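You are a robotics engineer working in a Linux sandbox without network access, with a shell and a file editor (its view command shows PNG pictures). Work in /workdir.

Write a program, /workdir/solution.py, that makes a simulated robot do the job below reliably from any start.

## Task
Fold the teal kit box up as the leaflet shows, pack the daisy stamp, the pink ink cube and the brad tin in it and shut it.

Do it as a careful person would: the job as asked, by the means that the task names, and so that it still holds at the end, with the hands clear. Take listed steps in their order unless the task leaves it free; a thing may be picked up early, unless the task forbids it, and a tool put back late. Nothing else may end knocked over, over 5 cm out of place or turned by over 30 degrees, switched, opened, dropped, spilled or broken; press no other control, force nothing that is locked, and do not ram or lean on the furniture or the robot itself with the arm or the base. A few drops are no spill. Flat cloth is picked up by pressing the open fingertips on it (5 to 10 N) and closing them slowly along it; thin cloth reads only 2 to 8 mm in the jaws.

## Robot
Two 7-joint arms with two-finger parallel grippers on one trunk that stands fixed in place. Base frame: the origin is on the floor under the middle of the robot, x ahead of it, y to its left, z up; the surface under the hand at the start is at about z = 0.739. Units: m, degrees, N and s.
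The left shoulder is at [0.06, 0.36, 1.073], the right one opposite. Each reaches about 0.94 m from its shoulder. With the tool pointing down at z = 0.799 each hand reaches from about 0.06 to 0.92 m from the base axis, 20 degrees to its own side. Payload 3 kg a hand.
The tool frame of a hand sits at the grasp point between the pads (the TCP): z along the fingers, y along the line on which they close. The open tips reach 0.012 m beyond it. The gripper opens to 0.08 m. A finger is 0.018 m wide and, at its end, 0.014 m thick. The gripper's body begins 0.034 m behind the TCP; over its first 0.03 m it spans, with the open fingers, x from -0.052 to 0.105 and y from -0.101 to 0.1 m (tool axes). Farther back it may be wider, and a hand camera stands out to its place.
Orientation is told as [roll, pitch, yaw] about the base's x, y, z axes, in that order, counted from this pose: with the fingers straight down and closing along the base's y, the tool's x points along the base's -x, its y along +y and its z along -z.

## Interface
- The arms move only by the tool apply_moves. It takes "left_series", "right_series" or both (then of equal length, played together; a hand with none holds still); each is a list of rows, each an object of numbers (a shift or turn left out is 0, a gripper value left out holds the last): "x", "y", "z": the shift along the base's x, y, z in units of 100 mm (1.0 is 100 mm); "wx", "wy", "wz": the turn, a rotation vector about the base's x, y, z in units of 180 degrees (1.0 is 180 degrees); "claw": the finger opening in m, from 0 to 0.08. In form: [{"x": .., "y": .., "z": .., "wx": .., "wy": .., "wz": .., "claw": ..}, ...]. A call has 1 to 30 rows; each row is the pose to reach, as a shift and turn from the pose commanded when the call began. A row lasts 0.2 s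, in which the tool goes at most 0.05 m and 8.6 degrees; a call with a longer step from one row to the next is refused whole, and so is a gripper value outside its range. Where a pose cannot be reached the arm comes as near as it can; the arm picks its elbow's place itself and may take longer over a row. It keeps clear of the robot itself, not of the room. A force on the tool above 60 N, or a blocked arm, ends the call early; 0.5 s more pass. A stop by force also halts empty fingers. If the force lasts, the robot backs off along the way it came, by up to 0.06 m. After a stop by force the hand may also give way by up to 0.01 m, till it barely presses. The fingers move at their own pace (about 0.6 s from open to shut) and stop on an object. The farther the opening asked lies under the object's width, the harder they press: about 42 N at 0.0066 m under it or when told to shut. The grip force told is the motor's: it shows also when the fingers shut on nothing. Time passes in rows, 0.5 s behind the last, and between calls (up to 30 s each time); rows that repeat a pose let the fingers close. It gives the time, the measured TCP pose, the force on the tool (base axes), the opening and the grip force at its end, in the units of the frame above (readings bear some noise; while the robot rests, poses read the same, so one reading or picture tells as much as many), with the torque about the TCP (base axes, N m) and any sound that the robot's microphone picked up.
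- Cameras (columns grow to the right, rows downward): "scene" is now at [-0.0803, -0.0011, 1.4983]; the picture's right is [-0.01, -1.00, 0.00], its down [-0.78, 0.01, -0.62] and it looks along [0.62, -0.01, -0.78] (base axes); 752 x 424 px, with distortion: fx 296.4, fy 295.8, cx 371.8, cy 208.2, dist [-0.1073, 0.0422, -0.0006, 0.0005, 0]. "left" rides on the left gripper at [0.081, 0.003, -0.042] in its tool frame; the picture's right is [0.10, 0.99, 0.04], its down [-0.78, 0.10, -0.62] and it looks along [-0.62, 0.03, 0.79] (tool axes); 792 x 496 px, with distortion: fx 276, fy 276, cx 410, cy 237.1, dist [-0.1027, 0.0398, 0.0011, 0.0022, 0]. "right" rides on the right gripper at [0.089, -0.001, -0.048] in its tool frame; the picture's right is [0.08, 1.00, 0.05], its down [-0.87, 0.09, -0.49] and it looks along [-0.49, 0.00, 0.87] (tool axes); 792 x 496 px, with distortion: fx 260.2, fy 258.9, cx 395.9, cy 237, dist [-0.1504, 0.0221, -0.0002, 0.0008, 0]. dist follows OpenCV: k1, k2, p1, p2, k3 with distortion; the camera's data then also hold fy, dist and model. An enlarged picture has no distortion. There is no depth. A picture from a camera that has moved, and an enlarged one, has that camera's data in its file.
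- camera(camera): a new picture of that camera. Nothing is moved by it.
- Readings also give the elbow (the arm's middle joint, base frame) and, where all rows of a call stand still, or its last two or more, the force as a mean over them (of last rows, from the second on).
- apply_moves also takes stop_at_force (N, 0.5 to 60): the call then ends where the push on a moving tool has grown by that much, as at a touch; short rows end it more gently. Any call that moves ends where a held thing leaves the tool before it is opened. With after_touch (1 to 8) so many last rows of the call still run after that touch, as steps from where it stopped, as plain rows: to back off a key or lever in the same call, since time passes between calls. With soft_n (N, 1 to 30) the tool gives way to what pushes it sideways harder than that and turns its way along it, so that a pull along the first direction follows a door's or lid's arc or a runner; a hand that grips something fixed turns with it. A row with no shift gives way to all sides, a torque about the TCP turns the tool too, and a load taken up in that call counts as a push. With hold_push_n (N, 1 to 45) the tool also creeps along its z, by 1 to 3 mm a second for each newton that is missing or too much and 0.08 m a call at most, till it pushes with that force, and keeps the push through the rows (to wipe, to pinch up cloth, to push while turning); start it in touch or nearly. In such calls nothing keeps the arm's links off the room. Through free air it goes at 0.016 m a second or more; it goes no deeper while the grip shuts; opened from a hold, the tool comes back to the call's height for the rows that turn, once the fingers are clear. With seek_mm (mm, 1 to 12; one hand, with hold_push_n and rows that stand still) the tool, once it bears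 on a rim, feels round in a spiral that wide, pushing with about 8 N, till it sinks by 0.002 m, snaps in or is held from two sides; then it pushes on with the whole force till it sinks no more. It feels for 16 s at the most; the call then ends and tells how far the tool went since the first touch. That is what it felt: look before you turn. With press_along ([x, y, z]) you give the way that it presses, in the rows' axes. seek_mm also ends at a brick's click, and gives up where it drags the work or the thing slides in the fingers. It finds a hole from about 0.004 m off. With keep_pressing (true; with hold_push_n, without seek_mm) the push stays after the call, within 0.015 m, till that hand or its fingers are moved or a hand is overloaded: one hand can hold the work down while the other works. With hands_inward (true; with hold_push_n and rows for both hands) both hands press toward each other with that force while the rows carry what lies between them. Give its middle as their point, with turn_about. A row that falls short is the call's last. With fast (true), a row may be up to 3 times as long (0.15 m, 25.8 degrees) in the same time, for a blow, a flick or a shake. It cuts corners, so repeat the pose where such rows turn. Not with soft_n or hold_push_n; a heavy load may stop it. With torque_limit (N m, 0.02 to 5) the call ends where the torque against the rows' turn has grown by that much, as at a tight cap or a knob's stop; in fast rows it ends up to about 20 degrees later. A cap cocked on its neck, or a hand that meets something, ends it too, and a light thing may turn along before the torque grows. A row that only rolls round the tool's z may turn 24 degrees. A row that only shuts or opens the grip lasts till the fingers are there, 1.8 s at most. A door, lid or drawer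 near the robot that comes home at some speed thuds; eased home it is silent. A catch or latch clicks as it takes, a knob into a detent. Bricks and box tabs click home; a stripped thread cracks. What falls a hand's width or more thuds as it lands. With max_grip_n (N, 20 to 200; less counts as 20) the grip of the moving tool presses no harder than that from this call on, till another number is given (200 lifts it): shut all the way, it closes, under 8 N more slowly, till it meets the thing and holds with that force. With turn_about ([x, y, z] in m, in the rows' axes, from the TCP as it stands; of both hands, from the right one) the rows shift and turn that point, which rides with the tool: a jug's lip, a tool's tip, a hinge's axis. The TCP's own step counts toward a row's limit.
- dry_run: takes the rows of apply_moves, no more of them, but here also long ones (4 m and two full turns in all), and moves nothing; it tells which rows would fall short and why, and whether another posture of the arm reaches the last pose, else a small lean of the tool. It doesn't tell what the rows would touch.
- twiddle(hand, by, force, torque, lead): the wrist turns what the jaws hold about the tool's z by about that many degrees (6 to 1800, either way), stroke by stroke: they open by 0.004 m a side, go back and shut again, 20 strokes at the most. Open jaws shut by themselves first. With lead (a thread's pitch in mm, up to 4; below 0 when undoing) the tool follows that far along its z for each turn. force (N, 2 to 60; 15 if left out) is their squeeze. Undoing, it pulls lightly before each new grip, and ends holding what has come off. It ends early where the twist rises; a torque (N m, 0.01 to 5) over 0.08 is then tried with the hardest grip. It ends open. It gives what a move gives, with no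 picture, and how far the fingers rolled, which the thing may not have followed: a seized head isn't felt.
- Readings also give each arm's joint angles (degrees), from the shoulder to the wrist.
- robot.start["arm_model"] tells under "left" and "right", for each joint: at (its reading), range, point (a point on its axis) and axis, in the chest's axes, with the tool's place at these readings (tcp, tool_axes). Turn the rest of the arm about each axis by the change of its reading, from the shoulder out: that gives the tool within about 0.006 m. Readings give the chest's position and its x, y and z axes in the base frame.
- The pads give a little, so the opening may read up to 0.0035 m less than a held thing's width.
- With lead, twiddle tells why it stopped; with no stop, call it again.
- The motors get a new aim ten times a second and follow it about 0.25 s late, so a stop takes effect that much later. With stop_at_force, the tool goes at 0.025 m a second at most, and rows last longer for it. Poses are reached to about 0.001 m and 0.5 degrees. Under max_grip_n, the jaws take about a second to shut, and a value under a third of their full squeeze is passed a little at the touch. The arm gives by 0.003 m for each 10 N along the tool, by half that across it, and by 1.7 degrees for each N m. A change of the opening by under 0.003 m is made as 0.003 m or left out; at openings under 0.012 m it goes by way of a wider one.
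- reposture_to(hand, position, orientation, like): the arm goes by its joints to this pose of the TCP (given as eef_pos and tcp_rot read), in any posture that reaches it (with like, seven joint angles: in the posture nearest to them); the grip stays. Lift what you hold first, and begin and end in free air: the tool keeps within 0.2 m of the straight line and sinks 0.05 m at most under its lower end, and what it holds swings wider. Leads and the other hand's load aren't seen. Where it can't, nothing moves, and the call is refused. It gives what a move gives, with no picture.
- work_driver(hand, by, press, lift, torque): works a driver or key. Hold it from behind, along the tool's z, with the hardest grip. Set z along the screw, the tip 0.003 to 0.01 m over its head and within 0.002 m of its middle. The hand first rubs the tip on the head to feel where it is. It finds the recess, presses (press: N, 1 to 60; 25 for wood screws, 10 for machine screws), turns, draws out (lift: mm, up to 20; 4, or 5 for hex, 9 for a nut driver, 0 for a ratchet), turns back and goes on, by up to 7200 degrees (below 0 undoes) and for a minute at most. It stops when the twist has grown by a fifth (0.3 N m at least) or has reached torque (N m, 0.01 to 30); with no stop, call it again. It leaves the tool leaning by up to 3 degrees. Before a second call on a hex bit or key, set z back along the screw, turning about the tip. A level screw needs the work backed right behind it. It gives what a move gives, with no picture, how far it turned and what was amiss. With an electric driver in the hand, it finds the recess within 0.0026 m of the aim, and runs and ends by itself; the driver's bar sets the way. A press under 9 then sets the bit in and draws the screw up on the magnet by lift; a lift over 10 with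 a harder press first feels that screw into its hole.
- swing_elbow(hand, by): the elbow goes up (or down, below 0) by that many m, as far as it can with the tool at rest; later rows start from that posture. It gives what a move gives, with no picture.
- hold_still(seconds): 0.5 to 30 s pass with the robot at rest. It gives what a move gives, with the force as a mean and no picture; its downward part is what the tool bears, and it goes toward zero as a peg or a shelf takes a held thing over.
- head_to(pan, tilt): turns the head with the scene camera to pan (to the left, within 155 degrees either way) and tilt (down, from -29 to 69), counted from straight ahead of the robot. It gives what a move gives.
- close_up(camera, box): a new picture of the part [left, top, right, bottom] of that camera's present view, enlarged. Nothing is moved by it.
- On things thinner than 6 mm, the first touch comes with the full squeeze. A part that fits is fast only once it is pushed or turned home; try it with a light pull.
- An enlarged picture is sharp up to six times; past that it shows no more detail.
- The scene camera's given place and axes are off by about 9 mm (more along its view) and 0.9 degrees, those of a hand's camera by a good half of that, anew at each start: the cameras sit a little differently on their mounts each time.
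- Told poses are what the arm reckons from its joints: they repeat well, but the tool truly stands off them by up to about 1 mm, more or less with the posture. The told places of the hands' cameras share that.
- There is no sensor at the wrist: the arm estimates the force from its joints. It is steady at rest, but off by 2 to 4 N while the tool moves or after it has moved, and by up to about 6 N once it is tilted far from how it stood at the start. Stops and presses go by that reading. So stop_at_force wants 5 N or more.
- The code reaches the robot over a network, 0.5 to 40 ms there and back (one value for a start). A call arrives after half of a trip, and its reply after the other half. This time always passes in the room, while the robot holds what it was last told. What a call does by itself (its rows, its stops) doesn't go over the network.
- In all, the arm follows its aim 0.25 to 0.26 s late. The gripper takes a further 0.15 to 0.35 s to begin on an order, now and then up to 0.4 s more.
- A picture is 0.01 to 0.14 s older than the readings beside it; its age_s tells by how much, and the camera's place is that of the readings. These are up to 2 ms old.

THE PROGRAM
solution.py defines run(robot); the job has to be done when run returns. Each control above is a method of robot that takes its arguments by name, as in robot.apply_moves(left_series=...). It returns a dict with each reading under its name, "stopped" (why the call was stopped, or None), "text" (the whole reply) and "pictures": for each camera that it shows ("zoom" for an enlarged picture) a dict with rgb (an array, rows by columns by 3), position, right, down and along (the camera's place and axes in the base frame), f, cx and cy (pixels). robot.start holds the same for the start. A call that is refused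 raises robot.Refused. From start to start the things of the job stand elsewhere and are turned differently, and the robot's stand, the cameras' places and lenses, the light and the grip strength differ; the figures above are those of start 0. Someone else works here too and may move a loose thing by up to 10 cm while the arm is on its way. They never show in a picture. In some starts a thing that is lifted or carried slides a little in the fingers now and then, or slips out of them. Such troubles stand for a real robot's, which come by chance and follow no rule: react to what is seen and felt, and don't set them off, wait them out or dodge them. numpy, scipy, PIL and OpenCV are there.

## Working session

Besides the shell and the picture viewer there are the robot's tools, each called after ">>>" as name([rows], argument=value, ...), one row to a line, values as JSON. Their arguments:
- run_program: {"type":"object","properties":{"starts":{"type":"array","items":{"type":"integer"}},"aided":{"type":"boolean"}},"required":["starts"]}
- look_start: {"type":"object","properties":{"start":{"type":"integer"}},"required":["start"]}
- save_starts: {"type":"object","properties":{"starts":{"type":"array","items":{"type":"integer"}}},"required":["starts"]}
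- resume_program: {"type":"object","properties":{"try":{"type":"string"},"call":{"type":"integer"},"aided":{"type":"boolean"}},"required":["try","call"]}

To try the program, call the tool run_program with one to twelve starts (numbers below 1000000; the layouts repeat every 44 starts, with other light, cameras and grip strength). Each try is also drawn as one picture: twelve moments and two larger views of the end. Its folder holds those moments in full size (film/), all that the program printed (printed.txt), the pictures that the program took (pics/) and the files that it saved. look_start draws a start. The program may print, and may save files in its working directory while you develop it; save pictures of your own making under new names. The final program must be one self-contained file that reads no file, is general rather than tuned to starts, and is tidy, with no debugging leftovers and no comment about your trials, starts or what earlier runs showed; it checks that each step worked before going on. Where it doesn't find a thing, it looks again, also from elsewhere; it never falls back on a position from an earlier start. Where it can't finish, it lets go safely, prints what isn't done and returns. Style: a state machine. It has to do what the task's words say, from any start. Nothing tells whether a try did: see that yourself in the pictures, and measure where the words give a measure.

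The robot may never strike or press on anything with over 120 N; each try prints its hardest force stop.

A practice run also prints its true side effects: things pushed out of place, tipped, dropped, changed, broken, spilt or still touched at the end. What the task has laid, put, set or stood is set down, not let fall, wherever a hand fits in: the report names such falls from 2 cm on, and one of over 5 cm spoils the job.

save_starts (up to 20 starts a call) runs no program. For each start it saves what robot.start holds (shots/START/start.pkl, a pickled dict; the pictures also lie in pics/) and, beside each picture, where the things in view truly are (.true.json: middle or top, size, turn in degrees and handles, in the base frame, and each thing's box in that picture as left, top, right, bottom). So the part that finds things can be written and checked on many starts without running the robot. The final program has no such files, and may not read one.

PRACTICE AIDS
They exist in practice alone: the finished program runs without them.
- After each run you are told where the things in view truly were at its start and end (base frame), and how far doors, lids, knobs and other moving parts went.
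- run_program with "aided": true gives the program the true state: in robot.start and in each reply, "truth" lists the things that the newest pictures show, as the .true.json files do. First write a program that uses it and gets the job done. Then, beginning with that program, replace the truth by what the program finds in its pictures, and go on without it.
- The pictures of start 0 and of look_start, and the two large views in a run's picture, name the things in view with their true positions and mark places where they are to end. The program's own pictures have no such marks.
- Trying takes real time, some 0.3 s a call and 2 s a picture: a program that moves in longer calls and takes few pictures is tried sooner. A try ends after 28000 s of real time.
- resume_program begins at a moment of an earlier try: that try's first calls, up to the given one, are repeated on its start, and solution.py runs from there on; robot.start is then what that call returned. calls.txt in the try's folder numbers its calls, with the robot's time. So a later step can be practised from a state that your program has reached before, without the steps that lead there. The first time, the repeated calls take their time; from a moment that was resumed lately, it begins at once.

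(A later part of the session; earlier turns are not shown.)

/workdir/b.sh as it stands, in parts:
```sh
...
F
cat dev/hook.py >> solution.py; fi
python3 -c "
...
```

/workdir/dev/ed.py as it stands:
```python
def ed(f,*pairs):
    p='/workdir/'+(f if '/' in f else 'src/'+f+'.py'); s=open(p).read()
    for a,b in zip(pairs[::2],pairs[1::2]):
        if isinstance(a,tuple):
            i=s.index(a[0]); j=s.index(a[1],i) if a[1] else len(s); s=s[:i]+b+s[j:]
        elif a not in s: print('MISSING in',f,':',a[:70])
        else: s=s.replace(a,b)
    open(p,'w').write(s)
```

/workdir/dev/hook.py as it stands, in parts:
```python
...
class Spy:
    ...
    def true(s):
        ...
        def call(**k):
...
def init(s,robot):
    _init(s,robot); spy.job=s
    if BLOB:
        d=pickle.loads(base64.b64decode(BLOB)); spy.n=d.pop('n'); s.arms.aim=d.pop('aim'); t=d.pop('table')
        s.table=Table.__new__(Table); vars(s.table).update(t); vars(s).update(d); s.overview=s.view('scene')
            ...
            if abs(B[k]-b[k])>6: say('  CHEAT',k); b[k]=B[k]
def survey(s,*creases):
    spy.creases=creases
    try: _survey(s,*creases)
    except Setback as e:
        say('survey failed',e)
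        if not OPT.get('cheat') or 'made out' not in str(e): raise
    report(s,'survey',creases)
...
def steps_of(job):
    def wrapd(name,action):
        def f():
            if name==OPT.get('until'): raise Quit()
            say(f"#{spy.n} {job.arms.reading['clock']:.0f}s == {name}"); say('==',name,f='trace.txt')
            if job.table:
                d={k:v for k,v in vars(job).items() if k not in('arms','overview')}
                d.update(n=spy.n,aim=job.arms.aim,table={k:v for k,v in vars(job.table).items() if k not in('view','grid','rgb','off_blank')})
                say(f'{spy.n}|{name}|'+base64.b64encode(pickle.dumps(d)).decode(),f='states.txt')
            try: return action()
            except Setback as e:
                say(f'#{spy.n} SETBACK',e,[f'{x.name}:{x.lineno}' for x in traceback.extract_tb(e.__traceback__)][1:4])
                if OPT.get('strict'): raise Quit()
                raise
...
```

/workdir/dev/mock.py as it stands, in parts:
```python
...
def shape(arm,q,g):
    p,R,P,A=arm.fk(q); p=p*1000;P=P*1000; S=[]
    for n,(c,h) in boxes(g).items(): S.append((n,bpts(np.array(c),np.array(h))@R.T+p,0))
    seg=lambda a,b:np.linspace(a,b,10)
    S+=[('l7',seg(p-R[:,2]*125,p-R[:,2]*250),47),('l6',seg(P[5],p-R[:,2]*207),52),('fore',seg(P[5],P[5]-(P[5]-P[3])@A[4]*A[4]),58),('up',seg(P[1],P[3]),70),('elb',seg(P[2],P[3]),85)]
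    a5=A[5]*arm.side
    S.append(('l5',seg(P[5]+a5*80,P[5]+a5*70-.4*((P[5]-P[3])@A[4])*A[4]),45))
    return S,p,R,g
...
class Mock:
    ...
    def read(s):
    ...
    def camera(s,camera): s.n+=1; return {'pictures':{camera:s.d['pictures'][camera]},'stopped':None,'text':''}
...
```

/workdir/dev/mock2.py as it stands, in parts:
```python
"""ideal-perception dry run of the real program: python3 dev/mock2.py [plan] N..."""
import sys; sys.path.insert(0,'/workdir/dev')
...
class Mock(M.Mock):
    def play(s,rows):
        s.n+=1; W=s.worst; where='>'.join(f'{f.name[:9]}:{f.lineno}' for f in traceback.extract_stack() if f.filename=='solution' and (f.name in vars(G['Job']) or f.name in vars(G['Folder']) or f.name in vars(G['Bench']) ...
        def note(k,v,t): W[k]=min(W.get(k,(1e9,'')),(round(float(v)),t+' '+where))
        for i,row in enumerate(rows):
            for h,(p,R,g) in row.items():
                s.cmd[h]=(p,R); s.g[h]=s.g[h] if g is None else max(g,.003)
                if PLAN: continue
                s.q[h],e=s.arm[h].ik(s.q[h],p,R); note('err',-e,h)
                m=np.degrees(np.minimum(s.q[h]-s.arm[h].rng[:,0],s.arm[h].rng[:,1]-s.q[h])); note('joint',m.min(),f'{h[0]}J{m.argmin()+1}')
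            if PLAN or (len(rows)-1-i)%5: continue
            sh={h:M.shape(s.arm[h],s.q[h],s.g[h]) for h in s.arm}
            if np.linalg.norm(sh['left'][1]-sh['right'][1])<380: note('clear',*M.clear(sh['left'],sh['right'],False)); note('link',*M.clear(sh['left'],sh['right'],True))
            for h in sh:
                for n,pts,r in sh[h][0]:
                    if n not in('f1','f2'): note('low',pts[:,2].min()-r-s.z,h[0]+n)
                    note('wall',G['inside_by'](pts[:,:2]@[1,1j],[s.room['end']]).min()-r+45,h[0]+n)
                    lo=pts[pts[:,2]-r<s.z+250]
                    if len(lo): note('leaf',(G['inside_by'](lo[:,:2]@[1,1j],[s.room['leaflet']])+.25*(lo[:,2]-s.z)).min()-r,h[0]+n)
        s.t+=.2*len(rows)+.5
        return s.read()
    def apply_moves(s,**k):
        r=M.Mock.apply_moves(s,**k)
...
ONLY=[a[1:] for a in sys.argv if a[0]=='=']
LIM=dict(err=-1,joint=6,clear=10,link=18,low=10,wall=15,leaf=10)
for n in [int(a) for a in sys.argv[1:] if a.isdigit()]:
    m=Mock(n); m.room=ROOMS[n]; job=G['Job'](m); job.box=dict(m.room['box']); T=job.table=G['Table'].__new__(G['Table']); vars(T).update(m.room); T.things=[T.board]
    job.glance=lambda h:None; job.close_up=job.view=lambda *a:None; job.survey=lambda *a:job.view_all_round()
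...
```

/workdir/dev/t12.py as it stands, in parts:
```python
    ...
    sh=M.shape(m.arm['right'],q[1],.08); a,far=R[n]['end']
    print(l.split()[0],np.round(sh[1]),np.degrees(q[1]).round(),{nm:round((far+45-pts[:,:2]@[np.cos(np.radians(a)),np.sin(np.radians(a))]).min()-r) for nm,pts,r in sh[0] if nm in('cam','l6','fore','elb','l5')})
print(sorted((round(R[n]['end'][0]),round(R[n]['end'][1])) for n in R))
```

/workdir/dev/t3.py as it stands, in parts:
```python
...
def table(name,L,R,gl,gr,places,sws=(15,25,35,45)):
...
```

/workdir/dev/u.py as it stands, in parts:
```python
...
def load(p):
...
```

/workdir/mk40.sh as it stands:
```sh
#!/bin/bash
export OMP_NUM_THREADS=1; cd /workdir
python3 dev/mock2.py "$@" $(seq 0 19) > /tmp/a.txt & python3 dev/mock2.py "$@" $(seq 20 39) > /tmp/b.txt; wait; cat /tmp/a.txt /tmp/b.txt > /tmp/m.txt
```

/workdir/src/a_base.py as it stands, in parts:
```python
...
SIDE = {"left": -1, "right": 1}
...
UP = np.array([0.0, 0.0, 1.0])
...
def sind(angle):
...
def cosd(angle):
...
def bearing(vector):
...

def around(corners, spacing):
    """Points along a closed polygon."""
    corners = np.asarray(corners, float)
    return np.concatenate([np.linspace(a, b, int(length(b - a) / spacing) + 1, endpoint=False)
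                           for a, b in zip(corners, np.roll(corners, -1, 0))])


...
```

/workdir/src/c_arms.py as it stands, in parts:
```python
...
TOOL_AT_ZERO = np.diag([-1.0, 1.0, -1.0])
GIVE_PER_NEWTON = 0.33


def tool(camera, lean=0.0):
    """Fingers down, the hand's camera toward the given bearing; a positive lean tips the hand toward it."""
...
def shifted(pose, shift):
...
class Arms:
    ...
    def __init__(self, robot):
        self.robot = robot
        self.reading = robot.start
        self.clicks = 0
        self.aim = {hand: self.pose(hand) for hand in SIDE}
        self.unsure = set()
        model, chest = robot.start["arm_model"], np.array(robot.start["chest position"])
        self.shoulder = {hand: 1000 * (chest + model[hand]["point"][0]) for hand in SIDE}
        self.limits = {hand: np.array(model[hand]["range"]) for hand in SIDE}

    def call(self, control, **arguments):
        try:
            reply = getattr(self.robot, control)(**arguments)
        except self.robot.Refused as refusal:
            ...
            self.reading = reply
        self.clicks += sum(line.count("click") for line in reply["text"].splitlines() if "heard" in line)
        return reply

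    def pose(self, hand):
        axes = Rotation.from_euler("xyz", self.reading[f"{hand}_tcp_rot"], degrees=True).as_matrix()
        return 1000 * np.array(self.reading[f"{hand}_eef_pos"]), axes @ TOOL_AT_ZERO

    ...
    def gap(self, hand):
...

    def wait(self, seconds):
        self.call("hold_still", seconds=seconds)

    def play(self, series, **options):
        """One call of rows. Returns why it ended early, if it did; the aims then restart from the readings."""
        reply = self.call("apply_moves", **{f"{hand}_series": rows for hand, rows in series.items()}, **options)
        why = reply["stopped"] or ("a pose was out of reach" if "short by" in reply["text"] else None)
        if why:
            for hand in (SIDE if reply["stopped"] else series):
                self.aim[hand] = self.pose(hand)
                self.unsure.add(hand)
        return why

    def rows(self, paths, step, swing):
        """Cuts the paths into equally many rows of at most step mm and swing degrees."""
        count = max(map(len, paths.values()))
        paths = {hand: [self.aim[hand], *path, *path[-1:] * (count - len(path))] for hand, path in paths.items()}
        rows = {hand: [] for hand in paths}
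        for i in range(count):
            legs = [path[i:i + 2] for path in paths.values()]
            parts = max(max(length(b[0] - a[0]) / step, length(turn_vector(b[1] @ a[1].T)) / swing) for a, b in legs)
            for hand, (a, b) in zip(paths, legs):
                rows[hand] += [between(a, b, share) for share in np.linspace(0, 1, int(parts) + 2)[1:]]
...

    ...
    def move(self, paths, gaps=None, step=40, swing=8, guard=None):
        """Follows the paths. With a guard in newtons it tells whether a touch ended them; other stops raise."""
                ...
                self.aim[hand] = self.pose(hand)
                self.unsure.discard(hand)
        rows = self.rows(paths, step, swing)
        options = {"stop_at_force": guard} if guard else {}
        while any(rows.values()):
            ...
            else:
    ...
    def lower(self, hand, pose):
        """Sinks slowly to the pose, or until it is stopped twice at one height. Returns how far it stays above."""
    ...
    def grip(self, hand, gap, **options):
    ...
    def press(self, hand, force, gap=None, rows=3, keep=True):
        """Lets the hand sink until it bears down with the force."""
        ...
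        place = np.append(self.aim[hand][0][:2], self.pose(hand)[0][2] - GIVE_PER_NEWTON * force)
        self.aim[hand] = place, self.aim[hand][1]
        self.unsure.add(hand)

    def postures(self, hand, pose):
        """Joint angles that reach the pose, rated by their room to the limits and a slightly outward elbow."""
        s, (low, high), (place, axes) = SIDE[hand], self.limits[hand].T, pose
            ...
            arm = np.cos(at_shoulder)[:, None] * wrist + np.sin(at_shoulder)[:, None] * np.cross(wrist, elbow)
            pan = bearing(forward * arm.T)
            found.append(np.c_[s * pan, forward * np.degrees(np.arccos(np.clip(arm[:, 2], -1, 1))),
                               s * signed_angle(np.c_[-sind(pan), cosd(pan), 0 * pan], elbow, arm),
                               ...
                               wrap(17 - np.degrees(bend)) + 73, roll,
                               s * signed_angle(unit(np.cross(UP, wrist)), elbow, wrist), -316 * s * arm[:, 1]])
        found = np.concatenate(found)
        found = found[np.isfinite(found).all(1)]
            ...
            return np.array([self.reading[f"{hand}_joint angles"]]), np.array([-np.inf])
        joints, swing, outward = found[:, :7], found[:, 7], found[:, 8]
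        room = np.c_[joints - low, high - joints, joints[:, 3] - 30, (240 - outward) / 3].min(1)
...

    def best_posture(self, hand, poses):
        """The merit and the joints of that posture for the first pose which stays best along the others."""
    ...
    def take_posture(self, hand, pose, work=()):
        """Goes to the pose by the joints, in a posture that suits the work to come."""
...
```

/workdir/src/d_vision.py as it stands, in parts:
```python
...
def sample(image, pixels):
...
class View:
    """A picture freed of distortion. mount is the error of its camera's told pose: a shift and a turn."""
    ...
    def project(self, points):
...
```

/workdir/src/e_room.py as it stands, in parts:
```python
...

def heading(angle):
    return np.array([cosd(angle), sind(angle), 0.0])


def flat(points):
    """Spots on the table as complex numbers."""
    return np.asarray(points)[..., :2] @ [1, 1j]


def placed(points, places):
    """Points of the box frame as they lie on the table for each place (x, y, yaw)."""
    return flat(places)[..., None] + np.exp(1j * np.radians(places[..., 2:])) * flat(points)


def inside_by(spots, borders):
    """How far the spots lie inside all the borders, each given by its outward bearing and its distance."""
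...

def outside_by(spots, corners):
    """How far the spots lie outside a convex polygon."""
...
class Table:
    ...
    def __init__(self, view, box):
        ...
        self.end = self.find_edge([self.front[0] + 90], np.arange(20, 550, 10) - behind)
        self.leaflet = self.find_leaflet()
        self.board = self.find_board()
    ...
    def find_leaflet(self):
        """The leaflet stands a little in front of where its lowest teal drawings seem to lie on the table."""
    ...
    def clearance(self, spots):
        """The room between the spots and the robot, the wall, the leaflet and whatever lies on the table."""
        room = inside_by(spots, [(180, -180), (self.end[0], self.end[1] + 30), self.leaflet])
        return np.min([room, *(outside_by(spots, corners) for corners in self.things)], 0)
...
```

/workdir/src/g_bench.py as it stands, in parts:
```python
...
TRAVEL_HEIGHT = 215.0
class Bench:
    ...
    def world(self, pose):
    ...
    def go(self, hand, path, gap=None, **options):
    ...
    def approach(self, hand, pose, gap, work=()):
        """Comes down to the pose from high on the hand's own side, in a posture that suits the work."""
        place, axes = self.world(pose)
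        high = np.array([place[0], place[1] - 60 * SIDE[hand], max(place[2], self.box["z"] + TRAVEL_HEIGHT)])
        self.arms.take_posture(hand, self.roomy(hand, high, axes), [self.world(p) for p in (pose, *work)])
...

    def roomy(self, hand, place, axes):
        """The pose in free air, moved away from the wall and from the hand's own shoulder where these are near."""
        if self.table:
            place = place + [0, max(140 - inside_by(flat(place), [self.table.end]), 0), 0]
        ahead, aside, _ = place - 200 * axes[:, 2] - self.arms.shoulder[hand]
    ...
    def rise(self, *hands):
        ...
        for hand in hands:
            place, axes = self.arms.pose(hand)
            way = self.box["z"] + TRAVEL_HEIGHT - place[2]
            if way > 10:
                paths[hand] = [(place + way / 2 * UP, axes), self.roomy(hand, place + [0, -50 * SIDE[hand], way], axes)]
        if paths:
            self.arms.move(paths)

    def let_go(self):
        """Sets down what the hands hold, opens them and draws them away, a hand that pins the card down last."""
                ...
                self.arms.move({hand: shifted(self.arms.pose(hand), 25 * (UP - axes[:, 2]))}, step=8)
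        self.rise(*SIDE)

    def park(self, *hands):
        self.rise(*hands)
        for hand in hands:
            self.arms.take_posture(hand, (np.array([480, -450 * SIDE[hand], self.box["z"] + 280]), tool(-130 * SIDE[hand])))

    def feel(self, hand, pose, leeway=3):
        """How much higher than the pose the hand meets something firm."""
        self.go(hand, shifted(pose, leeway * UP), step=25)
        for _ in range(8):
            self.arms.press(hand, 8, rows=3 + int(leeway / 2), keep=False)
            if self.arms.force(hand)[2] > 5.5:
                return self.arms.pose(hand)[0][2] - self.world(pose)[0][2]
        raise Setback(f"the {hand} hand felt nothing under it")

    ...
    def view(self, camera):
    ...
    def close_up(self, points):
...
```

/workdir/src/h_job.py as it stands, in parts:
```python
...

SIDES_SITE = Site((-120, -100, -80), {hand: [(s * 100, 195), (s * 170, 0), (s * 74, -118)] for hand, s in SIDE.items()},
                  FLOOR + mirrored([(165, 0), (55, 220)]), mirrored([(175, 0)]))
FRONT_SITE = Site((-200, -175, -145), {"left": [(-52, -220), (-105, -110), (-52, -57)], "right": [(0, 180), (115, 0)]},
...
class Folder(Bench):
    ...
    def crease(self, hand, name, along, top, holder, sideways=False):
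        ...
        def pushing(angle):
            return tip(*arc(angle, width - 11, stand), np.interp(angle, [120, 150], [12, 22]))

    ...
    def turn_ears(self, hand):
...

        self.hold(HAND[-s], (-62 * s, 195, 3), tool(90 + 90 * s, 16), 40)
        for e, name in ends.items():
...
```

View /workdir/runs/047_start37/film/02_36s.png

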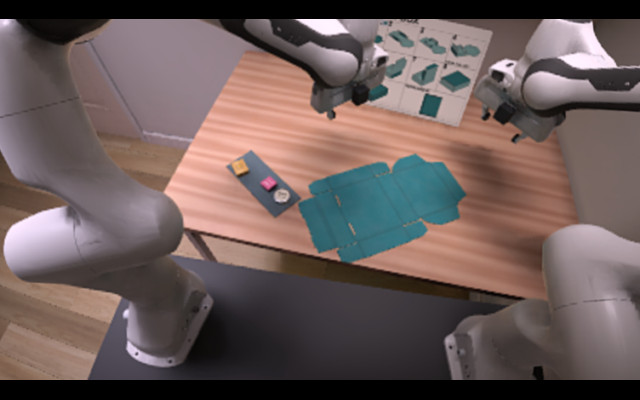

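```bash
cd /workdir && ls shots/37 shots/37/pics; python3 -c "
import json,glob
for f in glob.glob('shots/37/pics/*scene*true.json'):
    for t in json.load(open(f)) if isinstance(json.load(open(f)),list) else json.load(open(f))['things']:
        if 'kit box ' not in t['name']: print({k:t[k] for k in t if k in('name','centre','top','size','yaw')})
"
```

```text
shots/37:
pics
start.pkl

shots/37/pics:
000_left.json
000_left.png
000_left.true.json
000_right.json
000_right.png
000_right.true.json
000_scene.json
000_scene.png
000_scene.true.json
{'name': 'teal kit box', 'centre': [0.39, -0.068, 0.733], 'size': [0.173, 0.143, 0.003], 'yaw': -150.0}
{'name': 'daisy stamp', 'centre': [0.455, 0.311, 0.747], 'size': [0.05, 0.038, 0.02], 'yaw': -142.0}
{'name': 'pink ink cube', 'centre': [0.412, 0.213, 0.747], 'size': [0.034, 0.034, 0.02], 'yaw': -125.0}
{'name': 'brad tin', 'centre': [0.379, 0.168, 0.746], 'size': [0.047, 0.047, 0.018], 'yaw': -96.0}
{'name': 'kit goods board', 'centre': [0.427, 0.239, 0.734], 'size': [0.096, 0.239, 0.006], 'yaw': -39.0}
```

```bash
cd /workdir && cat > solution.py <<'E'
def run(robot):
    for pan,tilt in ((-60,20),(-115,15)):
        robot.head_to(pan=pan,tilt=tilt); robot.camera(camera="scene")
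E
```

```text
(no output)
```

>>> run_program(starts=[37], aided=true)

```text
start 37: the program ran to its end; ended at 4 s after 4 calls; force stops 0; side effects: none; picture: runs/048_start37/film.png
truly, at the start (base frame, m): teal kit box middle [0.39, -0.068, 0.733], turned -150.0 degrees; daisy stamp middle [0.455, 0.311, 0.747], turned -142.0 degrees; teal kit box inside top [0.39, -0.07, 0.734], turned -150.0 degrees; pink ink cube middle [0.412, 0.213, 0.747], turned -125.0 degrees; brad tin middle [0.379, 0.168, 0.746], turned -96.0 degrees; teal kit box left side middle [0.486, -0.013, 0.733], turned to 0.0 degrees (shut 90.0, open 0.0); teal kit box left back ear middle [0.533, -0.097, 0.733], turned to 0.0 degrees (shut 90.0, open 0.0); teal kit box back wall middle [0.437, -0.152, 0.733], turned to -0.0 degrees (shut 90.0, open 0.0); teal kit box left front ear middle [0.438, 0.071, 0.733], turned to -0.0 degrees (shut 90.0, open 0.0); teal kit box left lid wing middle [0.571, -0.184, 0.733], turned to 0.0 degrees (shut 90.0, open 0.0); teal kit box front wall middle [0.342, 0.015, 0.733], turned to -0.0 degrees (shut 90.0, open 0.0); teal kit box lid middle [0.482, -0.231, 0.733], turned to 0.0 degrees (shut 90.0, open 0.0); kit goods board middle [0.427, 0.239, 0.734], turned -39.0 degrees; teal kit box wall top middle [0.328, 0.04, 0.733], turned to -0.0 degrees (shut 90.0, open 0.0); teal kit box right side middle [0.293, -0.123, 0.733], turned to 0.0 degrees (shut 90.0, open 0.0); teal kit box right back ear middle [0.34, -0.206, 0.733], turned to 0.0 degrees (shut 90.0, open 0.0)
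truly, at the end (base frame, m): teal kit box middle [0.39, -0.068, 0.733], turned -150.0 degrees; daisy stamp middle [0.455, 0.311, 0.747], turned -142.0 degrees; teal kit box inside top [0.39, -0.07, 0.734], turned -150.0 degrees; pink ink cube middle [0.412, 0.213, 0.747], turned -125.0 degrees; brad tin middle [0.379, 0.168, 0.746], turned -96.0 degrees; teal kit box left side middle [0.486, -0.013, 0.733], turned to 0.0 degrees (shut 90.0, open 0.0); teal kit box left back ear middle [0.533, -0.097, 0.733], turned to 0.0 degrees (shut 90.0, open 0.0); teal kit box back wall middle [0.437, -0.152, 0.733], turned to -0.0 degrees (shut 90.0, open 0.0); teal kit box left front ear middle [0.438, 0.071, 0.733], turned to -0.0 degrees (shut 90.0, open 0.0); teal kit box left lid wing middle [0.571, -0.184, 0.733], turned to 0.0 degrees (shut 90.0, open 0.0); teal kit box front wall middle [0.342, 0.015, 0.733], turned to -0.0 degrees (shut 90.0, open 0.0); teal kit box lid middle [0.482, -0.231, 0.733], turned to 0.0 degrees (shut 90.0, open 0.0); kit goods board middle [0.427, 0.239, 0.734], turned -39.0 degrees; teal kit box wall top middle [0.328, 0.04, 0.733], turned to -0.0 degrees (shut 90.0, open 0.0); teal kit box right side middle [0.293, -0.123, 0.733], turned to 0.0 degrees (shut 90.0, open 0.0); teal kit box right back ear middle [0.34, -0.206, 0.733], turned to 0.0 degrees (shut 90.0, open 0.0)
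truly, parts that move: teal kit box left side turns from 90 (shut) to 0 (open) degrees: 0 at the start, 0 to 0 on the way, 0 at the end; teal kit box left back ear turns from 90 (shut) to 0 (open) degrees: 0 at the start, 0 to 0 on the way, 0 at the end; teal kit box back wall turns from 90 (shut) to 0 (open) degrees: -0 at the start, -0 to -0 on the way, -0 at the end; teal kit box left front ear turns from 90 (shut) to 0 (open) degrees: -0 at the start, -0 to -0 on the way, -0 at the end; teal kit box left lid wing turns from 90 (shut) to 0 (open) degrees: 0 at the start, 0 to 0 on the way, 0 at the end; teal kit box front wall turns from 90 (shut) to 0 (open) degrees: -0 at the start, -0 to -0 on the way, -0 at the end; teal kit box lid turns from 90 (shut) to 0 (open) degrees: 0 at the start, 0 to 0 on the way, 0 at the end; teal kit box wall top turns from 90 (shut) to 0 (open) degrees: -0 at the start, -0 to -0 on the way, -0 at the end
```

```bash
cd /workdir && ls runs/048_start37/pics | tr '\n' ' '; python3 -c "
import cv2,glob,numpy as np
F=sorted(glob.glob('runs/048_start37/pics/*scene.png'))[-4:]; print(F)
cv2.imwrite('/tmp/a.png',np.vstack([cv2.imread(f) for f in (F[-3] if len(F)>3 else F[-2],F[-1])]))"
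```

```text
000_left.json 000_left.png 000_right.json 000_right.png 000_scene.json 000_scene.png 002_scene.json 002_scene.png 004_scene.json 004_scene.png ['runs/048_start37/pics/000_scene.png', 'runs/048_start37/pics/002_scene.png', 'runs/048_start37/pics/004_scene.png']
```

View /tmp/a.png

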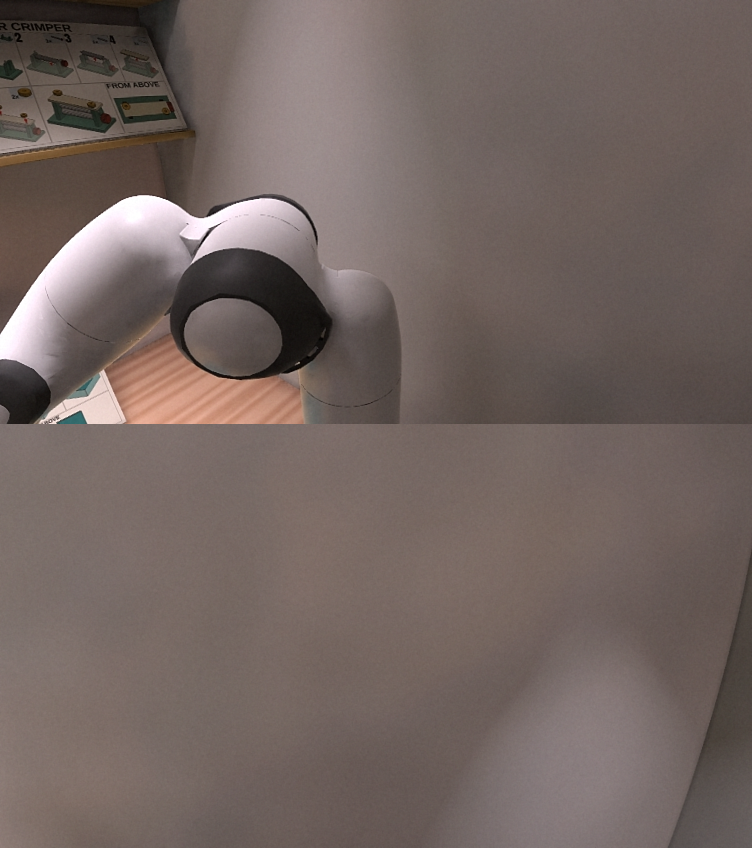

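```bash
cd /workdir && export OMP_NUM_THREADS=1; cat > dev/t13.py <<'E'
import sys,glob,pickle,numpy as np,cv2
exec(''.join(open(f).read() for f in sorted(glob.glob('/workdir/src/*.py'))))
R=pickle.load(open('/workdir/dev/rooms.pkl','rb')); out=[]
for n in map(int,sys.argv[1:]):
    s=pickle.load(open(f'/workdir/shots/{n}/start.pkl','rb')); v=View('scene',s['pictures']['scene'],np.zeros(6)); r=R[n]
    g=np.dstack(np.meshgrid(np.arange(700,-1000,-4),np.arange(1200,0,-4),r['box']['z']))[...,[1,0,2]]
    im=sample(v.rgb,v.project(g)).clip(0,255).astype(np.uint8)
    for b in (r['front'],r['end']): im[(np.abs(inside_by(flat(g),[b]))<2)&((g[...,0]+g[...,1])//40%2==0)]=(255,255,0)
    out.append(im[...,::-1])
cv2.imwrite('/tmp/a.png',np.hstack(out))
E
python3 dev/t13.py 37 24
```

```text
(no output)
```

View /tmp/a.png

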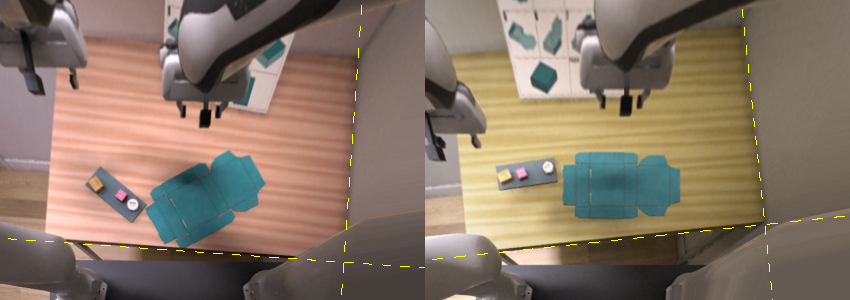

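```bash
cd /workdir && export OMP_NUM_THREADS=1; cd dev; python3 - <<'E'
from ed import ed
ed('dev/mock.py',"('elb',seg(P[2],P[3]),85)]","('elb',seg(P[3]-65*A[3],P[3]+65*A[3]),60)]","('up',seg(P[1],P[3]),70)","('up',seg(P[1],P[1]+((P[3]-P[1])@A[2])*A[2]),60)")
ed('dev/t12.py',"'elb','l5'","'elb','up'")
ed('dev/t11.py',"nm,35)","nm,90)")
E
cd ..; python3 dev/t12.py | sed -n '6,12p'; python3 dev/t11.py '04[2-7]*' | grep -o "^[^ ]* \|[a-z]* wall [^;]*" | tr '\n' ' ' | sed 's/ 04/\n04/g' | cut -c1-330
```

```text
17 [ 543. -363.  947.] [ -90.   33.   90.  136.  -43.   53. -105.] {'cam': 301, 'l6': 280, 'fore': 101, 'up': 119, 'elb': 71}
18 [ 543. -362.  946.] [ -89.   33.   90.  136.  -43.   53. -105.] {'cam': 302, 'l6': 281, 'fore': 102, 'up': 119, 'elb': 72}
19 [ 403. -252.  946.] [-108.   37.  120.  159.  -42.   50.    3.] {'cam': 392, 'l6': 361, 'fore': 121, 'up': 107, 'elb': 71}
20 [ 404. -253.  947.] [-108.   37.  120.  159.  -42.   50.    3.] {'cam': 392, 'l6': 360, 'fore': 120, 'up': 107, 'elb': 70}
21 [ 403. -253.  947.] [-108.   37.  120.  159.  -42.   50.    3.] {'cam': 392, 'l6': 360, 'fore': 120, 'up': 107, 'elb': 70}
25 [ 414. -319.  947.] [-116.   42.  117.  159.  -47.   54.   -4.] {'cam': 326, 'l6': 302, 'fore': 78, 'up': 96, 'elb': 44}
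26 [ 414. -319.  947.] [-116.   42.  117.  159.  -47.   54.   -5.] {'cam': 326, 'l6': 301, 'fore': 77, 'up': 96, 'elb': 43}Traceback (most recent call last):
  File "/workdir/dev/t11.py", line 7, in <module>
    for l in open(d+'/trace.txt'):
             ~~~~^^^^^^^^^^^^^^^^
FileNotFoundError: [Errno 2] No such file or directory: '/workdir/runs/042_start105/trace.txt'
```

```bash
cd /workdir && export OMP_NUM_THREADS=1; python3 dev/t11.py '04[47]*' | grep -o "^[^ ]* \|[a-z]* wall [^;]*" | tr '\n' ' ' | sed 's/ 04/\n04/g' | cut -c1-400; grep -n "def fk" -A8 dev/mock.py
```

```text
044_start0 
044_start24  finbox wall 54 elb 24 look_r:850 railefsid wall 57 elb 76 survey:822 rairigsid wall 48 elb 128 survey:822 turlefearin wall 78 elb 173 survey:822 turrigearin wall 59 elb 210 survey:822 locfrowal wall 60 elb 211 lock_f:1048 raibacwal wall 24 up 286 tilt_t:1086
047_start22  finbox wall 82 cam 32 look_r:953 railefsid wall 86 cam 58 survey:925 locfrowal wall 88 cam 296 survey:925 raibacwal wall 87 cam 297 raise_:1207
047_start24  finbox wall 54 elb 24 look_r:953 railefsid wall 58 elb 83 crease:1098 rairigsid wall 41 elb 128 survey:925 turlefearin wall 60 elb 173 survey:925 turrigearin wall 49 elb 178 turn_e:1132 locfrowal wall 60 elb 211 lock_f:1161 raibacwal wall 60 elb 301 survey:925 follefwin wall 60 elb 304 crease:1096 folrigwin wall 52 elb 353 survey:925 folfla wall 60 elb 391 survey:925 settraupr wall 60
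047_start32 
047_start37  finbox wall 43 elb 26 look_r:944
047_start55  finbox wall 49 elb 25 look_r:953 railefsid wall 55 elb 77 survey:925 rairigsid wall 30 elb 165 survey:925 turlefearin wall 60 elb 192 survey:925 turrigearin wall 39 elb 233 turn_e:1132 locfrowal wall 53 elb 267 lock_f:1161 raibacwal wall 57 elb 362 survey:925 follefwin wall 58 elb 369 crease:1098 folrigwin wall 55 elb 422 survey:925 folfla wall 56 elb 452 survey:925 settraupr wall 56 
047_start98  finbox wall 27 cam 33 look_r:953 railefsid wall 48 cam 42 slide_:975 locfrowal wall 51 cam 279 survey:925 raibacwal wall 52 cam 280 raise_:1207 
11:    def fk(s,q):
12-        R=np.eye(3);t=np.zeros(3);P=[];A=[]
13-        for i in range(7):
14-            P.append(R@s.pt[i]+t);A.append(R@s.ax[i]); Q=rod(s.ax[i],q[i]-s.at[i]); t=t+R@(s.pt[i]-Q@s.pt[i]); R=R@Q
15-        return R@s.tcp+t,R@s.R,np.array(P),np.array(A)
16-    def ik(s,q,p,R,n=12):
17-        q=q.copy(); mid=s.rng.mean(1); half=(s.rng[:,1]-s.rng[:,0])/2
18-        for i in range(n):
19-            p1,R1,P,A=s.fk(q); e=np.r_[p-p1,.3*Rot.from_matrix(R@R1.T).as_rotvec()]
```

```bash
cd /workdir/dev && export OMP_NUM_THREADS=1; python3 - <<'E'
from ed import ed
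ed('dev/hook.py',"d.update(n=spy.n,","d['goods']={k:tuple(v) for k,v in job.goods.items()}\n                d.update(n=spy.n,wall=job.arms.wall,",
 "t=d.pop('table')","t=d.pop('table'); s.arms.wall=d.pop('wall'); d['goods']={k:Found(*v) for k,v in d['goods'].items()}")
ed('a_base','''def around(corners''','''def heading(angle):
    return np.array([cosd(angle), sind(angle), 0.0])


def flat(points):
    """Spots on the table as complex numbers."""
    return np.asarray(points)[..., :2] @ [1, 1j]


def inside_by(spots, borders):
    """How far the spots lie inside all the borders, each given by its outward bearing and its distance."""
    return np.min([far - (spots * np.exp(-1j * np.radians(way))).real for way, far in borders], 0)


def around(corners''')
ed('e_room',("def heading(","def placed("),"",("def inside_by(","def outside_by("),"",
 "        self.leaflet = self.find_leaflet()","        self.wall = self.end[0], self.end[1] + 30\n        self.leaflet = self.find_leaflet()",
 "(self.end[0], self.end[1] + 30), self.leaflet","self.wall, self.leaflet")
ed('c_arms',"        self.unsure = set()\n","        self.unsure, self.pushing = set(), {}\n        self.wall = NEAREST_WALL\n",
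 "GIVE_PER_NEWTON = 0.33\n","GIVE_PER_NEWTON = 0.33\nNEAREST_WALL = 270, 690  # The arms stay inside this border until the table's end has been seen.\n",
 ('    def wait(','    def rows('),'''    def wait(self, seconds):
        """Rests; a hand that has had to give way meanwhile takes up its push again."""
        if self.call("hold_still", seconds=seconds)["stopped"]:
            self.restart(SIDE)
            for hand, force in list(self.pushing.items()):
                self.press(hand, force, rows=5)

    def restart(self, hands):
        for hand in hands:
            self.aim[hand] = self.pose(hand)
            self.unsure.add(hand)

    def play(self, series, **options):
        """One call of rows. Returns why it ended early, if it did; the aims then restart from the readings."""
        reply = self.call("apply_moves", **{f"{hand}_series": rows for hand, rows in series.items()}, **options)
        self.pushing = {hand: force for hand, force in self.pushing.items() if hand not in series}
        why = reply["stopped"] or ("a pose was out of reach" if "short by" in reply["text"] else None)
        if why:
            self.restart(SIDE if reply["stopped"] else series)
        return why

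''',
 "        self.aim[hand] = place, self.aim[hand][1]\n        self.unsure.add(hand)\n","        self.aim[hand] = place, self.aim[hand][1]\n        self.unsure.add(hand)\n        if keep:\n            self.pushing[hand] = force\n",
 'rated by their room to the limits and a slightly outward elbow."""','rated by their room to the limits and by where they put the elbow."""',
 "            pan = bearing(forward * arm.T)\n","            pan, top = bearing(forward * arm.T), self.shoulder[hand] + 316 * arm\n            bulges = [top, *(top - 82.5 * np.cross(arm, elbow) + k * elbow for k in (-65, 65))]\n",
 "elbow, wrist), -316 * s * arm[:, 1]])","elbow, wrist),\n                               inside_by(flat(bulges), [self.wall]).min(0) - 60])",
 ("        joints, swing, outward =","    def best_posture"),'''        joints, swing, off_wall = found[:, :7], found[:, 7], found[:, 8]
        room = np.c_[joints - low, high - joints, joints[:, 3] - 30].min(1)
        awkward = np.abs(swing - 30) + (100 - off_wall).clip(0) + 3 * (60 - off_wall).clip(0)
        return joints, np.minimum(room, 20) + 3 * np.minimum(room, 0) - awkward / 3

''',
 "        self.unsure.discard(hand)\n        self.aim[hand] = self.pose(hand) if","        self.unsure.discard(hand)\n        self.pushing.pop(hand, None)\n        self.aim[hand] = self.pose(hand) if")
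ed('g_bench',"        if self.table:\n            place = place + [0, max(140 - inside_by(flat(place), [self.table.end]), 0), 0]","        place = place + [0, max(170 - inside_by(flat(place), [self.arms.wall]), 0), 0]",
 ("    def let_go(","    def park("),'''    def release(self, hand):
        """Sets down what the hand holds, opens it and draws it away."""
        (place, axes), gap = self.arms.pose(hand), self.arms.gap(hand)
        if self.arms.reading[f"{hand}_grip_force"] > 8 and gap > 1:
            if 25 < gap < 56:
                self.arms.lower(hand, (np.append(place[:2], self.box["z"] + 16), axes))
            self.arms.grip(hand, min(gap + 14, 80))
        if place[2] < self.box["z"] + 180:
            self.arms.move({hand: shifted(self.arms.pose(hand), 25 * (UP - axes[:, 2]))}, step=8)

    def let_go(self):
        """Frees both hands. One that pins the card down goes last, unless it is in the other's way."""
        hands = sorted(SIDE, key=lambda hand: self.arms.force(hand)[2])
        try:
            self.release(hands[0])
            self.release(hands[1])
        except Setback:
            self.release(hands[1])
            self.rise(hands[1])
            self.release(hands[0])
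        self.rise(*SIDE)

''',
 ("        self.rise(*SIDE)\n        for hand in sorted(SIDE, key=lambda h: SIDE[h] * (middle","    def survey("),'''        self.rise(*SIDE)
        aside = {}
        for hand in sorted(SIDE, key=lambda h: SIDE[h] * (middle - self.arms.pose(h)[0])[1]):
            camera = twist - 90 * SIDE[hand]
            x, y, _ = middle + (height - 20) * heading(camera)
            place = np.array([np.clip(x, 360, 660), y, self.box["z"] + height])
            aside[hand] = self.roomy(hand, place - [0, 110 * SIDE[hand], 0], tool(camera))
            self.arms.take_posture(hand, self.roomy(hand, place, tool(camera)), [aside[hand]])
        self.arms.move(dict(self.arms.aim), dict.fromkeys(SIDE, 80))
        self.arms.wait(0.5)
        views = [self.close_up(corners), self.view("left"), self.view("right")]
        self.arms.move(aside)
        return views

''',"< 0.42:","< 0.25:")
ed('h_job',"(-62 * s, 195, 3), tool(90 + 90 * s, 16), 40)","(-96 * s, 190, 3), tool(90 + 90 * s, 16), 56, 24)","(s * 100, 195)","(s * 130, 190)","(55, 220)]","(100, 230)]")
ed('dev/mock2.py',"T.things=[T.board]","T.things=[T.board]; job.arms.wall=T.wall=(T.end[0],T.end[1]+30)","note('wall',","note('elbw' if n in('elb','up','fore') else 'wall',","wall=15,","wall=25,elbw=70,","link=18","link=26")
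E
cd ..; time ./mk40.sh; grep -c . /tmp/m.txt; awk '/^[0-9]/{n=$1} /^ /{print n,$0}' /tmp/m.txt | sed 's/  */ /g' | cut -c1-130 | sort -k2 | head -70
```

```text
78
9 fold the flap: leaf -2 rbody fold_flap:1250>crease:1132
19 fold the flap: leaf 2 rbody fold_flap:1250>crease:1132
22 fold the flap: leaf 2 rbody fold_flap:1250>crease:1132
2 fold the flap: leaf 3 rbody fold_flap:1250>crease:1132
21 fold the flap: leaf 6 rbody fold_flap:1250>crease:1132
3 fold the flap: leaf 6 rbody fold_flap:1250>crease:1132
23 fold the flap: leaf 9 rbody fold_flap:1250>crease:1132
32 fold the flap: link 3 l6/l5 fold_flap:1250>crease:1132
2 fold the right wing: elbw 58 relb view_all_:935>rise:877
11 fold the right wing: elbw 67 relb view_all_:935>rise:877
12 lock the front wall: err -2 right lock_fron:1190>unpinch:1032
19 lock the front wall: joint 4 rJ4 lock_fron:1189>steer:1017
21 lock the front wall: joint 4 rJ4 lock_fron:1189>steer:1017
21 raise the left side: err -43 right raise_sid:1141>slide_bla:1007>view_all_:935>rise:877
21 raise the left side: joint 0 rJ6 raise_sid:1141>slide_bla:1007>view_all_:935>rise:877
37 raise the left side: joint 2 rJ6 raise_sid:1141>slide_bla:1005
19 raise the left side: joint 4 rJ4 raise_sid:1141>slide_bla:1002>approach:861
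7 raise the left side: joint 5 lJ3 raise_sid:1142>crease:1132
7 raise the left side: link -7 l5/l7 raise_sid:1142>crease:1135
37 raise the right side: elbw 45 relb view_all_:935>rise:877
24 raise the right side: elbw 47 relb view_all_:935>rise:877
2 raise the right side: elbw 48 relb view_all_:935>rise:877
11 raise the right side: elbw 49 relb view_all_:935>rise:877
25 raise the right side: elbw 49 relb view_all_:935>rise:877
14 raise the right side: err -25 right view_all_:935>rise:877
14 raise the right side: joint 0 rJ5 view_all_:935>rise:877
21 turn the right ears in: joint 0 rJ4 turn_ears:1159>approach:861
33 turn the right ears in: joint 0 rJ4 turn_ears:1159>approach:861
19 turn the right ears in: joint 2 rJ4 turn_ears:1159>approach:861
23 turn the right ears in: joint 2 rJ4 turn_ears:1159>approach:861
9 turn the right ears in: joint 2 rJ4 turn_ears:1159>approach:861
11 turn the right ears in: joint 4 rJ4 turn_ears:1159>approach:861
24 turn the right ears in: joint 4 rJ4 turn_ears:1159>approach:861
28 turn the right ears in: joint 4 rJ4 turn_ears:1159>approach:861
14 turn the right ears in: joint 5 rJ4 turn_ears:1159>approach:861
18 turn the right ears in: joint 5 rJ4 turn_ears:1159>approach:861
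2 turn the right ears in: joint 5 rJ4 turn_ears:1159>approach:861
22 turn the right ears in: joint 5 rJ4 turn_ears:1159>approach:861
real	3m1.172s
user	5m39.384s
sys	0m18.186s
```

```bash
cd /workdir/dev && export OMP_NUM_THREADS=1; python3 - <<'E'
from ed import ed
ed('g_bench',("        place, axes = self.world(pose)\n        high =","    def roomy("),'''        poses = [self.world(each) for each in (pose, *work)]
        self.arms.take_posture(hand, self.above(hand, poses[0]), [*poses, self.above(hand, poses[-1])])
        self.go(hand, pose, gap)

    def above(self, hand, pose):
        (x, y, z), axes = pose
        return self.roomy(hand, np.array([x, y - 55 * SIDE[hand], max(z, self.box["z"] + TRAVEL_HEIGHT)]), axes)

''',("            place, axes = self.arms.pose(hand)\n            way =","        if paths:"),'''            pose = self.arms.pose(hand)
            way = self.box["z"] + TRAVEL_HEIGHT - pose[0][2]
            if way > 10:
                paths[hand] = [shifted(pose, way / 2 * UP), self.above(hand, pose)]
''')
ed('dev/mock2.py',"        s.t+=.2*len(rows)+.5\n","        s.t+=.2*len(rows)+.5\n        if 'v' in sys.argv and not PLAN: print(where[-28:],*[h[0]+str(np.round(1000*s.cmd[h][0]).astype(int))+str(np.degrees(s.q[h]).astype(int)) for h in rows[0]])\n")
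E
cd ..; python3 dev/mock2.py "=left side" v 7 | sed 's/  */ /g' | grep -v view_all | tail -22;  python3 dev/mock2.py "=flap" v 32 | sed 's/  */ /g' | grep -v view_all | tail -12;  python3 dev/mock2.py "=side" 21 37 14 24 19 | cut -c1-150
```

```text
145>crease:1125>approach:859 l[477 203 950][-91 16 110 145 -23 43 22]
145>crease:1125>approach:860 l[477 148 822][-28 25 49 140 -42 28 41]
id:1145>crease:1127>feel:911 l[477 148 750][-16 35 35 135 -56 23 51]
id:1145>crease:1127>feel:913 l[477 148 750][-16 35 35 135 -56 23 51]
raise_sid:1145>crease:1128 l[483 170 822][-30 24 49 141 -41 28 38]
e:1129>hold:921>approach:859 r[430 -80 950][-68 25 100 146 -32 35 -16]
e:1129>hold:921>approach:860 r[430 -25 828][-12 27 46 139 -42 18 -4]
id:1145>crease:1129>hold:922 r[430 -25 753][ 2 36 28 134 -56 10 6]
id:1145>crease:1129>hold:923 r[430 -25 753][ 2 36 28 134 -56 10 6]
5>crease:1132>catch_edg:1091 l[477 147 750][-16 35 35 135 -56 23 51]
5>crease:1132>catch_edg:1092 l[473 134 747][-14 36 34 134 -56 23 53]
raise_sid:1145>crease:1133 l[469 116 779][-28 38 46 138 -46 19 41]
raise_sid:1145>crease:1134 l[478 150 762][-18 33 36 136 -53 24 49]
raise_sid:1145>crease:1135 l[476 143 750][-37 49 50 135 -66 26 -39]
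raise_sid:1145>crease:1136 l[454 63 772][-32 52 53 133 -63 24 -34]
raise_sid:1145>crease:1138 l[472 129 816][-45 43 62 139 -56 31 -43]
e:1129>hold:921>approach:860 l[ 667 -136 831][ 15 63 35 66 -26 51 -48]
ap:1253>crease:1129>hold:922 l[ 667 -136 756][ 17 71 32 61 -27 47 -49]
ap:1253>crease:1129>hold:923 l[ 667 -136 756][ 17 71 32 61 -27 47 -49]
3>crease:1132>catch_edg:1091 r[ 769 -222 754][-13 63 33 77 -39 50 -54]
3>crease:1132>catch_edg:1092 r[ 755 -221 750][-14 61 32 82 -39 48 -53]
fold_flap:1253>crease:1133 r[ 741 -220 774][-14 63 36 73 -32 66 -59]
fold_flap:1253>crease:1134 r[ 772 -222 766][-13 62 33 77 -38 51 -55]
fold_flap:1253>crease:1135 r[ 774 -223 751][-10 69 34 63 -33 66 -61]
fold_flap:1253>crease:1136 r[ 719 -218 777][-17 57 36 84 -33 58 -56]
fold_flap:1253>crease:1138 r[ 769 -222 822][-13 61 36 68 -31 69 -60]
32 (535,-180,-80)r743 (550,-120,-170) (565,-105,-145) (460,-150,-95)r757 (565,-60,-180) 
 fold the flap: link 2 l6/l5 fold_flap:1253>crease:1135
21 (430,-195,-80) (475,-195,-180) (445,-195,-140) (355,-105,-105) (460,-120,-180) 
   raise the left side: joint 3 rJ4 raise_sid:1144>slide_bla:1010>view_all_:938>rise:880
   raise the left side: link -29 l6/l5 raise_sid:1145>crease:1138
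   raise the right side: link 25 l6/l5 raise_sid:1145>crease:1132>catch_edg:1092
37 (445,-60,-95) (460,-90,-175) (460,-90,-135) (370,-75,-105) (460,-90,-180) 
   raise the left side: joint 2 rJ6 raise_sid:1144>slide_bla:1008
   raise the right side: link 12 l6/l5 raise_sid:1145>crease:1136
14 (424,-107,-111) (430,-105,-170) (430,-105,-135) (340,-105,-110) (460,-105,-180) 
   raise the right side: err -25 right view_all_:938>rise:880
   raise the right side: joint 0 rJ5 view_all_:938>rise:880
24 (460,-30,-95) (430,-60,-100) (430,-60,-170) (430,-60,-135) (385,-60,-105) (460,-60,-180) 
   raise the right side: link 9 l6/l5 raise_sid:1145>crease:1136
19 (430,-105,-80) (460,-135,-180) (460,-135,-135) (370,-75,-105) (460,-90,-180) 
   raise the left side: joint 4 rJ4 raise_sid:1144>slide_bla:1005>approach:860
```

```bash
cd /workdir/dev && export OMP_NUM_THREADS=1; python3 - <<'E'
from ed import ed
ed('c_arms',"np.abs(swing - 30) + (100 - off_wall).clip(0) + 3 * (60 - off_wall).clip(0)","np.abs(swing - self.swing) + (75 - off_wall).clip(0) + 3 * (55 - off_wall).clip(0)",
"        self.wall = NEAREST_WALL\n","        self.wall, self.swing = NEAREST_WALL, 30\n",
"""if "heard" in line)
""","""if "heard" in line)
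        if "other arm" in reply["text"]:
            self.swing = min(self.swing + 12, 54)
        if "blocked" in (reply["stopped"] or ""):
            self.wall = self.wall[0], max(self.wall[1] - 30, NEAREST_WALL[1] - 60)
""")
ed('h_job',"np.interp(angle, [120, 150], [12, 22])","np.interp(angle, [90, 130], [12, 26])")
ed('dev/mock2.py',"elbw=70","elbw=60")
E
cd ..; time ./mk40.sh; awk '/^[0-9]/{n=$1} /^ /{print n,$0}' /tmp/m.txt | sed 's/  */ /g' | cut -c1-130 | sort -k2 | grep -v "flap: leaf\|ears in: joint" | head -70;  python3 dev/mock2.py "=right side" v 14 | sed 's/  */ /g' | tail -12|head -7
```

```text
32 fold the flap: link 2 l6/l5 fold_flap:1257>crease:1139
12 lock the front wall: err -3 right lock_fron:1197>unpinch:1039
19 lock the front wall: joint 1 rJ1 lock_fron:1198>view_all_:942>rise:884
39 raise the left side: err -81 right raise_sid:1148>slide_bla:1014>view_all_:942>rise:884
39 raise the left side: joint 0 rJ5 raise_sid:1148>slide_bla:1013>steer:1024
37 raise the left side: joint 2 rJ6 raise_sid:1148>slide_bla:1012
17 raise the left side: joint 3 lJ3 raise_sid:1149>crease:1139
21 raise the left side: joint 3 rJ4 raise_sid:1148>slide_bla:1014>view_all_:942>rise:884
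27 raise the left side: joint 5 lJ3 raise_sid:1149>crease:1139
19 raise the left side: joint 5 rJ4 raise_sid:1148>slide_bla:1009>approach:864
14 raise the right side: err -25 right view_all_:942>rise:884
14 raise the right side: joint 0 rJ5 view_all_:942>rise:884
1 raise the right side: joint 5 rJ3 raise_sid:1149>crease:1139
33 raise the right side: link -14 l6/l5 raise_sid:1149>crease:1136>catch_edg:1096
1 raise the right side: link 16 l6/l5 raise_sid:1149>crease:1142
4 raise the right side: link 16 l6/l5 raise_sid:1149>crease:1142
0 raise the right side: link 17 l6/l5 raise_sid:1149>crease:1142
11 raise the right side: link 17 l7/l5 raise_sid:1149>crease:1140
31 raise the right side: link 18 l7/l5 raise_sid:1149>crease:1140
37 raise the right side: link 19 l7/l5 raise_sid:1149>crease:1140
24 raise the right side: link 20 l7/l5 raise_sid:1149>crease:1140
21 raise the right side: link 25 l6/l5 raise_sid:1149>crease:1136>catch_edg:1096
raise_sid:1149>crease:1138 r[ 367 -256 758][-16 19 18 158 -69 6 91]
raise_sid:1149>crease:1139 r[ 370 -249 746][ -18 29 17 145 -130 -3 58]
raise_sid:1149>crease:1140 r[ 399 -172 767][ -39 41 42 141 -135 2 59]
raise_sid:1149>crease:1142 r[ 375 -236 812][ 21 17 -18 147 -122 -19 59]
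view_all_:942>rise:884 l[432 -32 946][-29 26 74 130 -25 41 -48] r[ 434 -291 946][ -23 6 25 133 -164 -33 100]
view_all_:949 l[476 84 970][-55 25 91 133 -32 52 -32]
view_all_:949 r[ 476 -356 970][-116 29 116 148 -34 51 -63]
real	3m17.133s
user	6m8.314s
sys	0m19.605s
```

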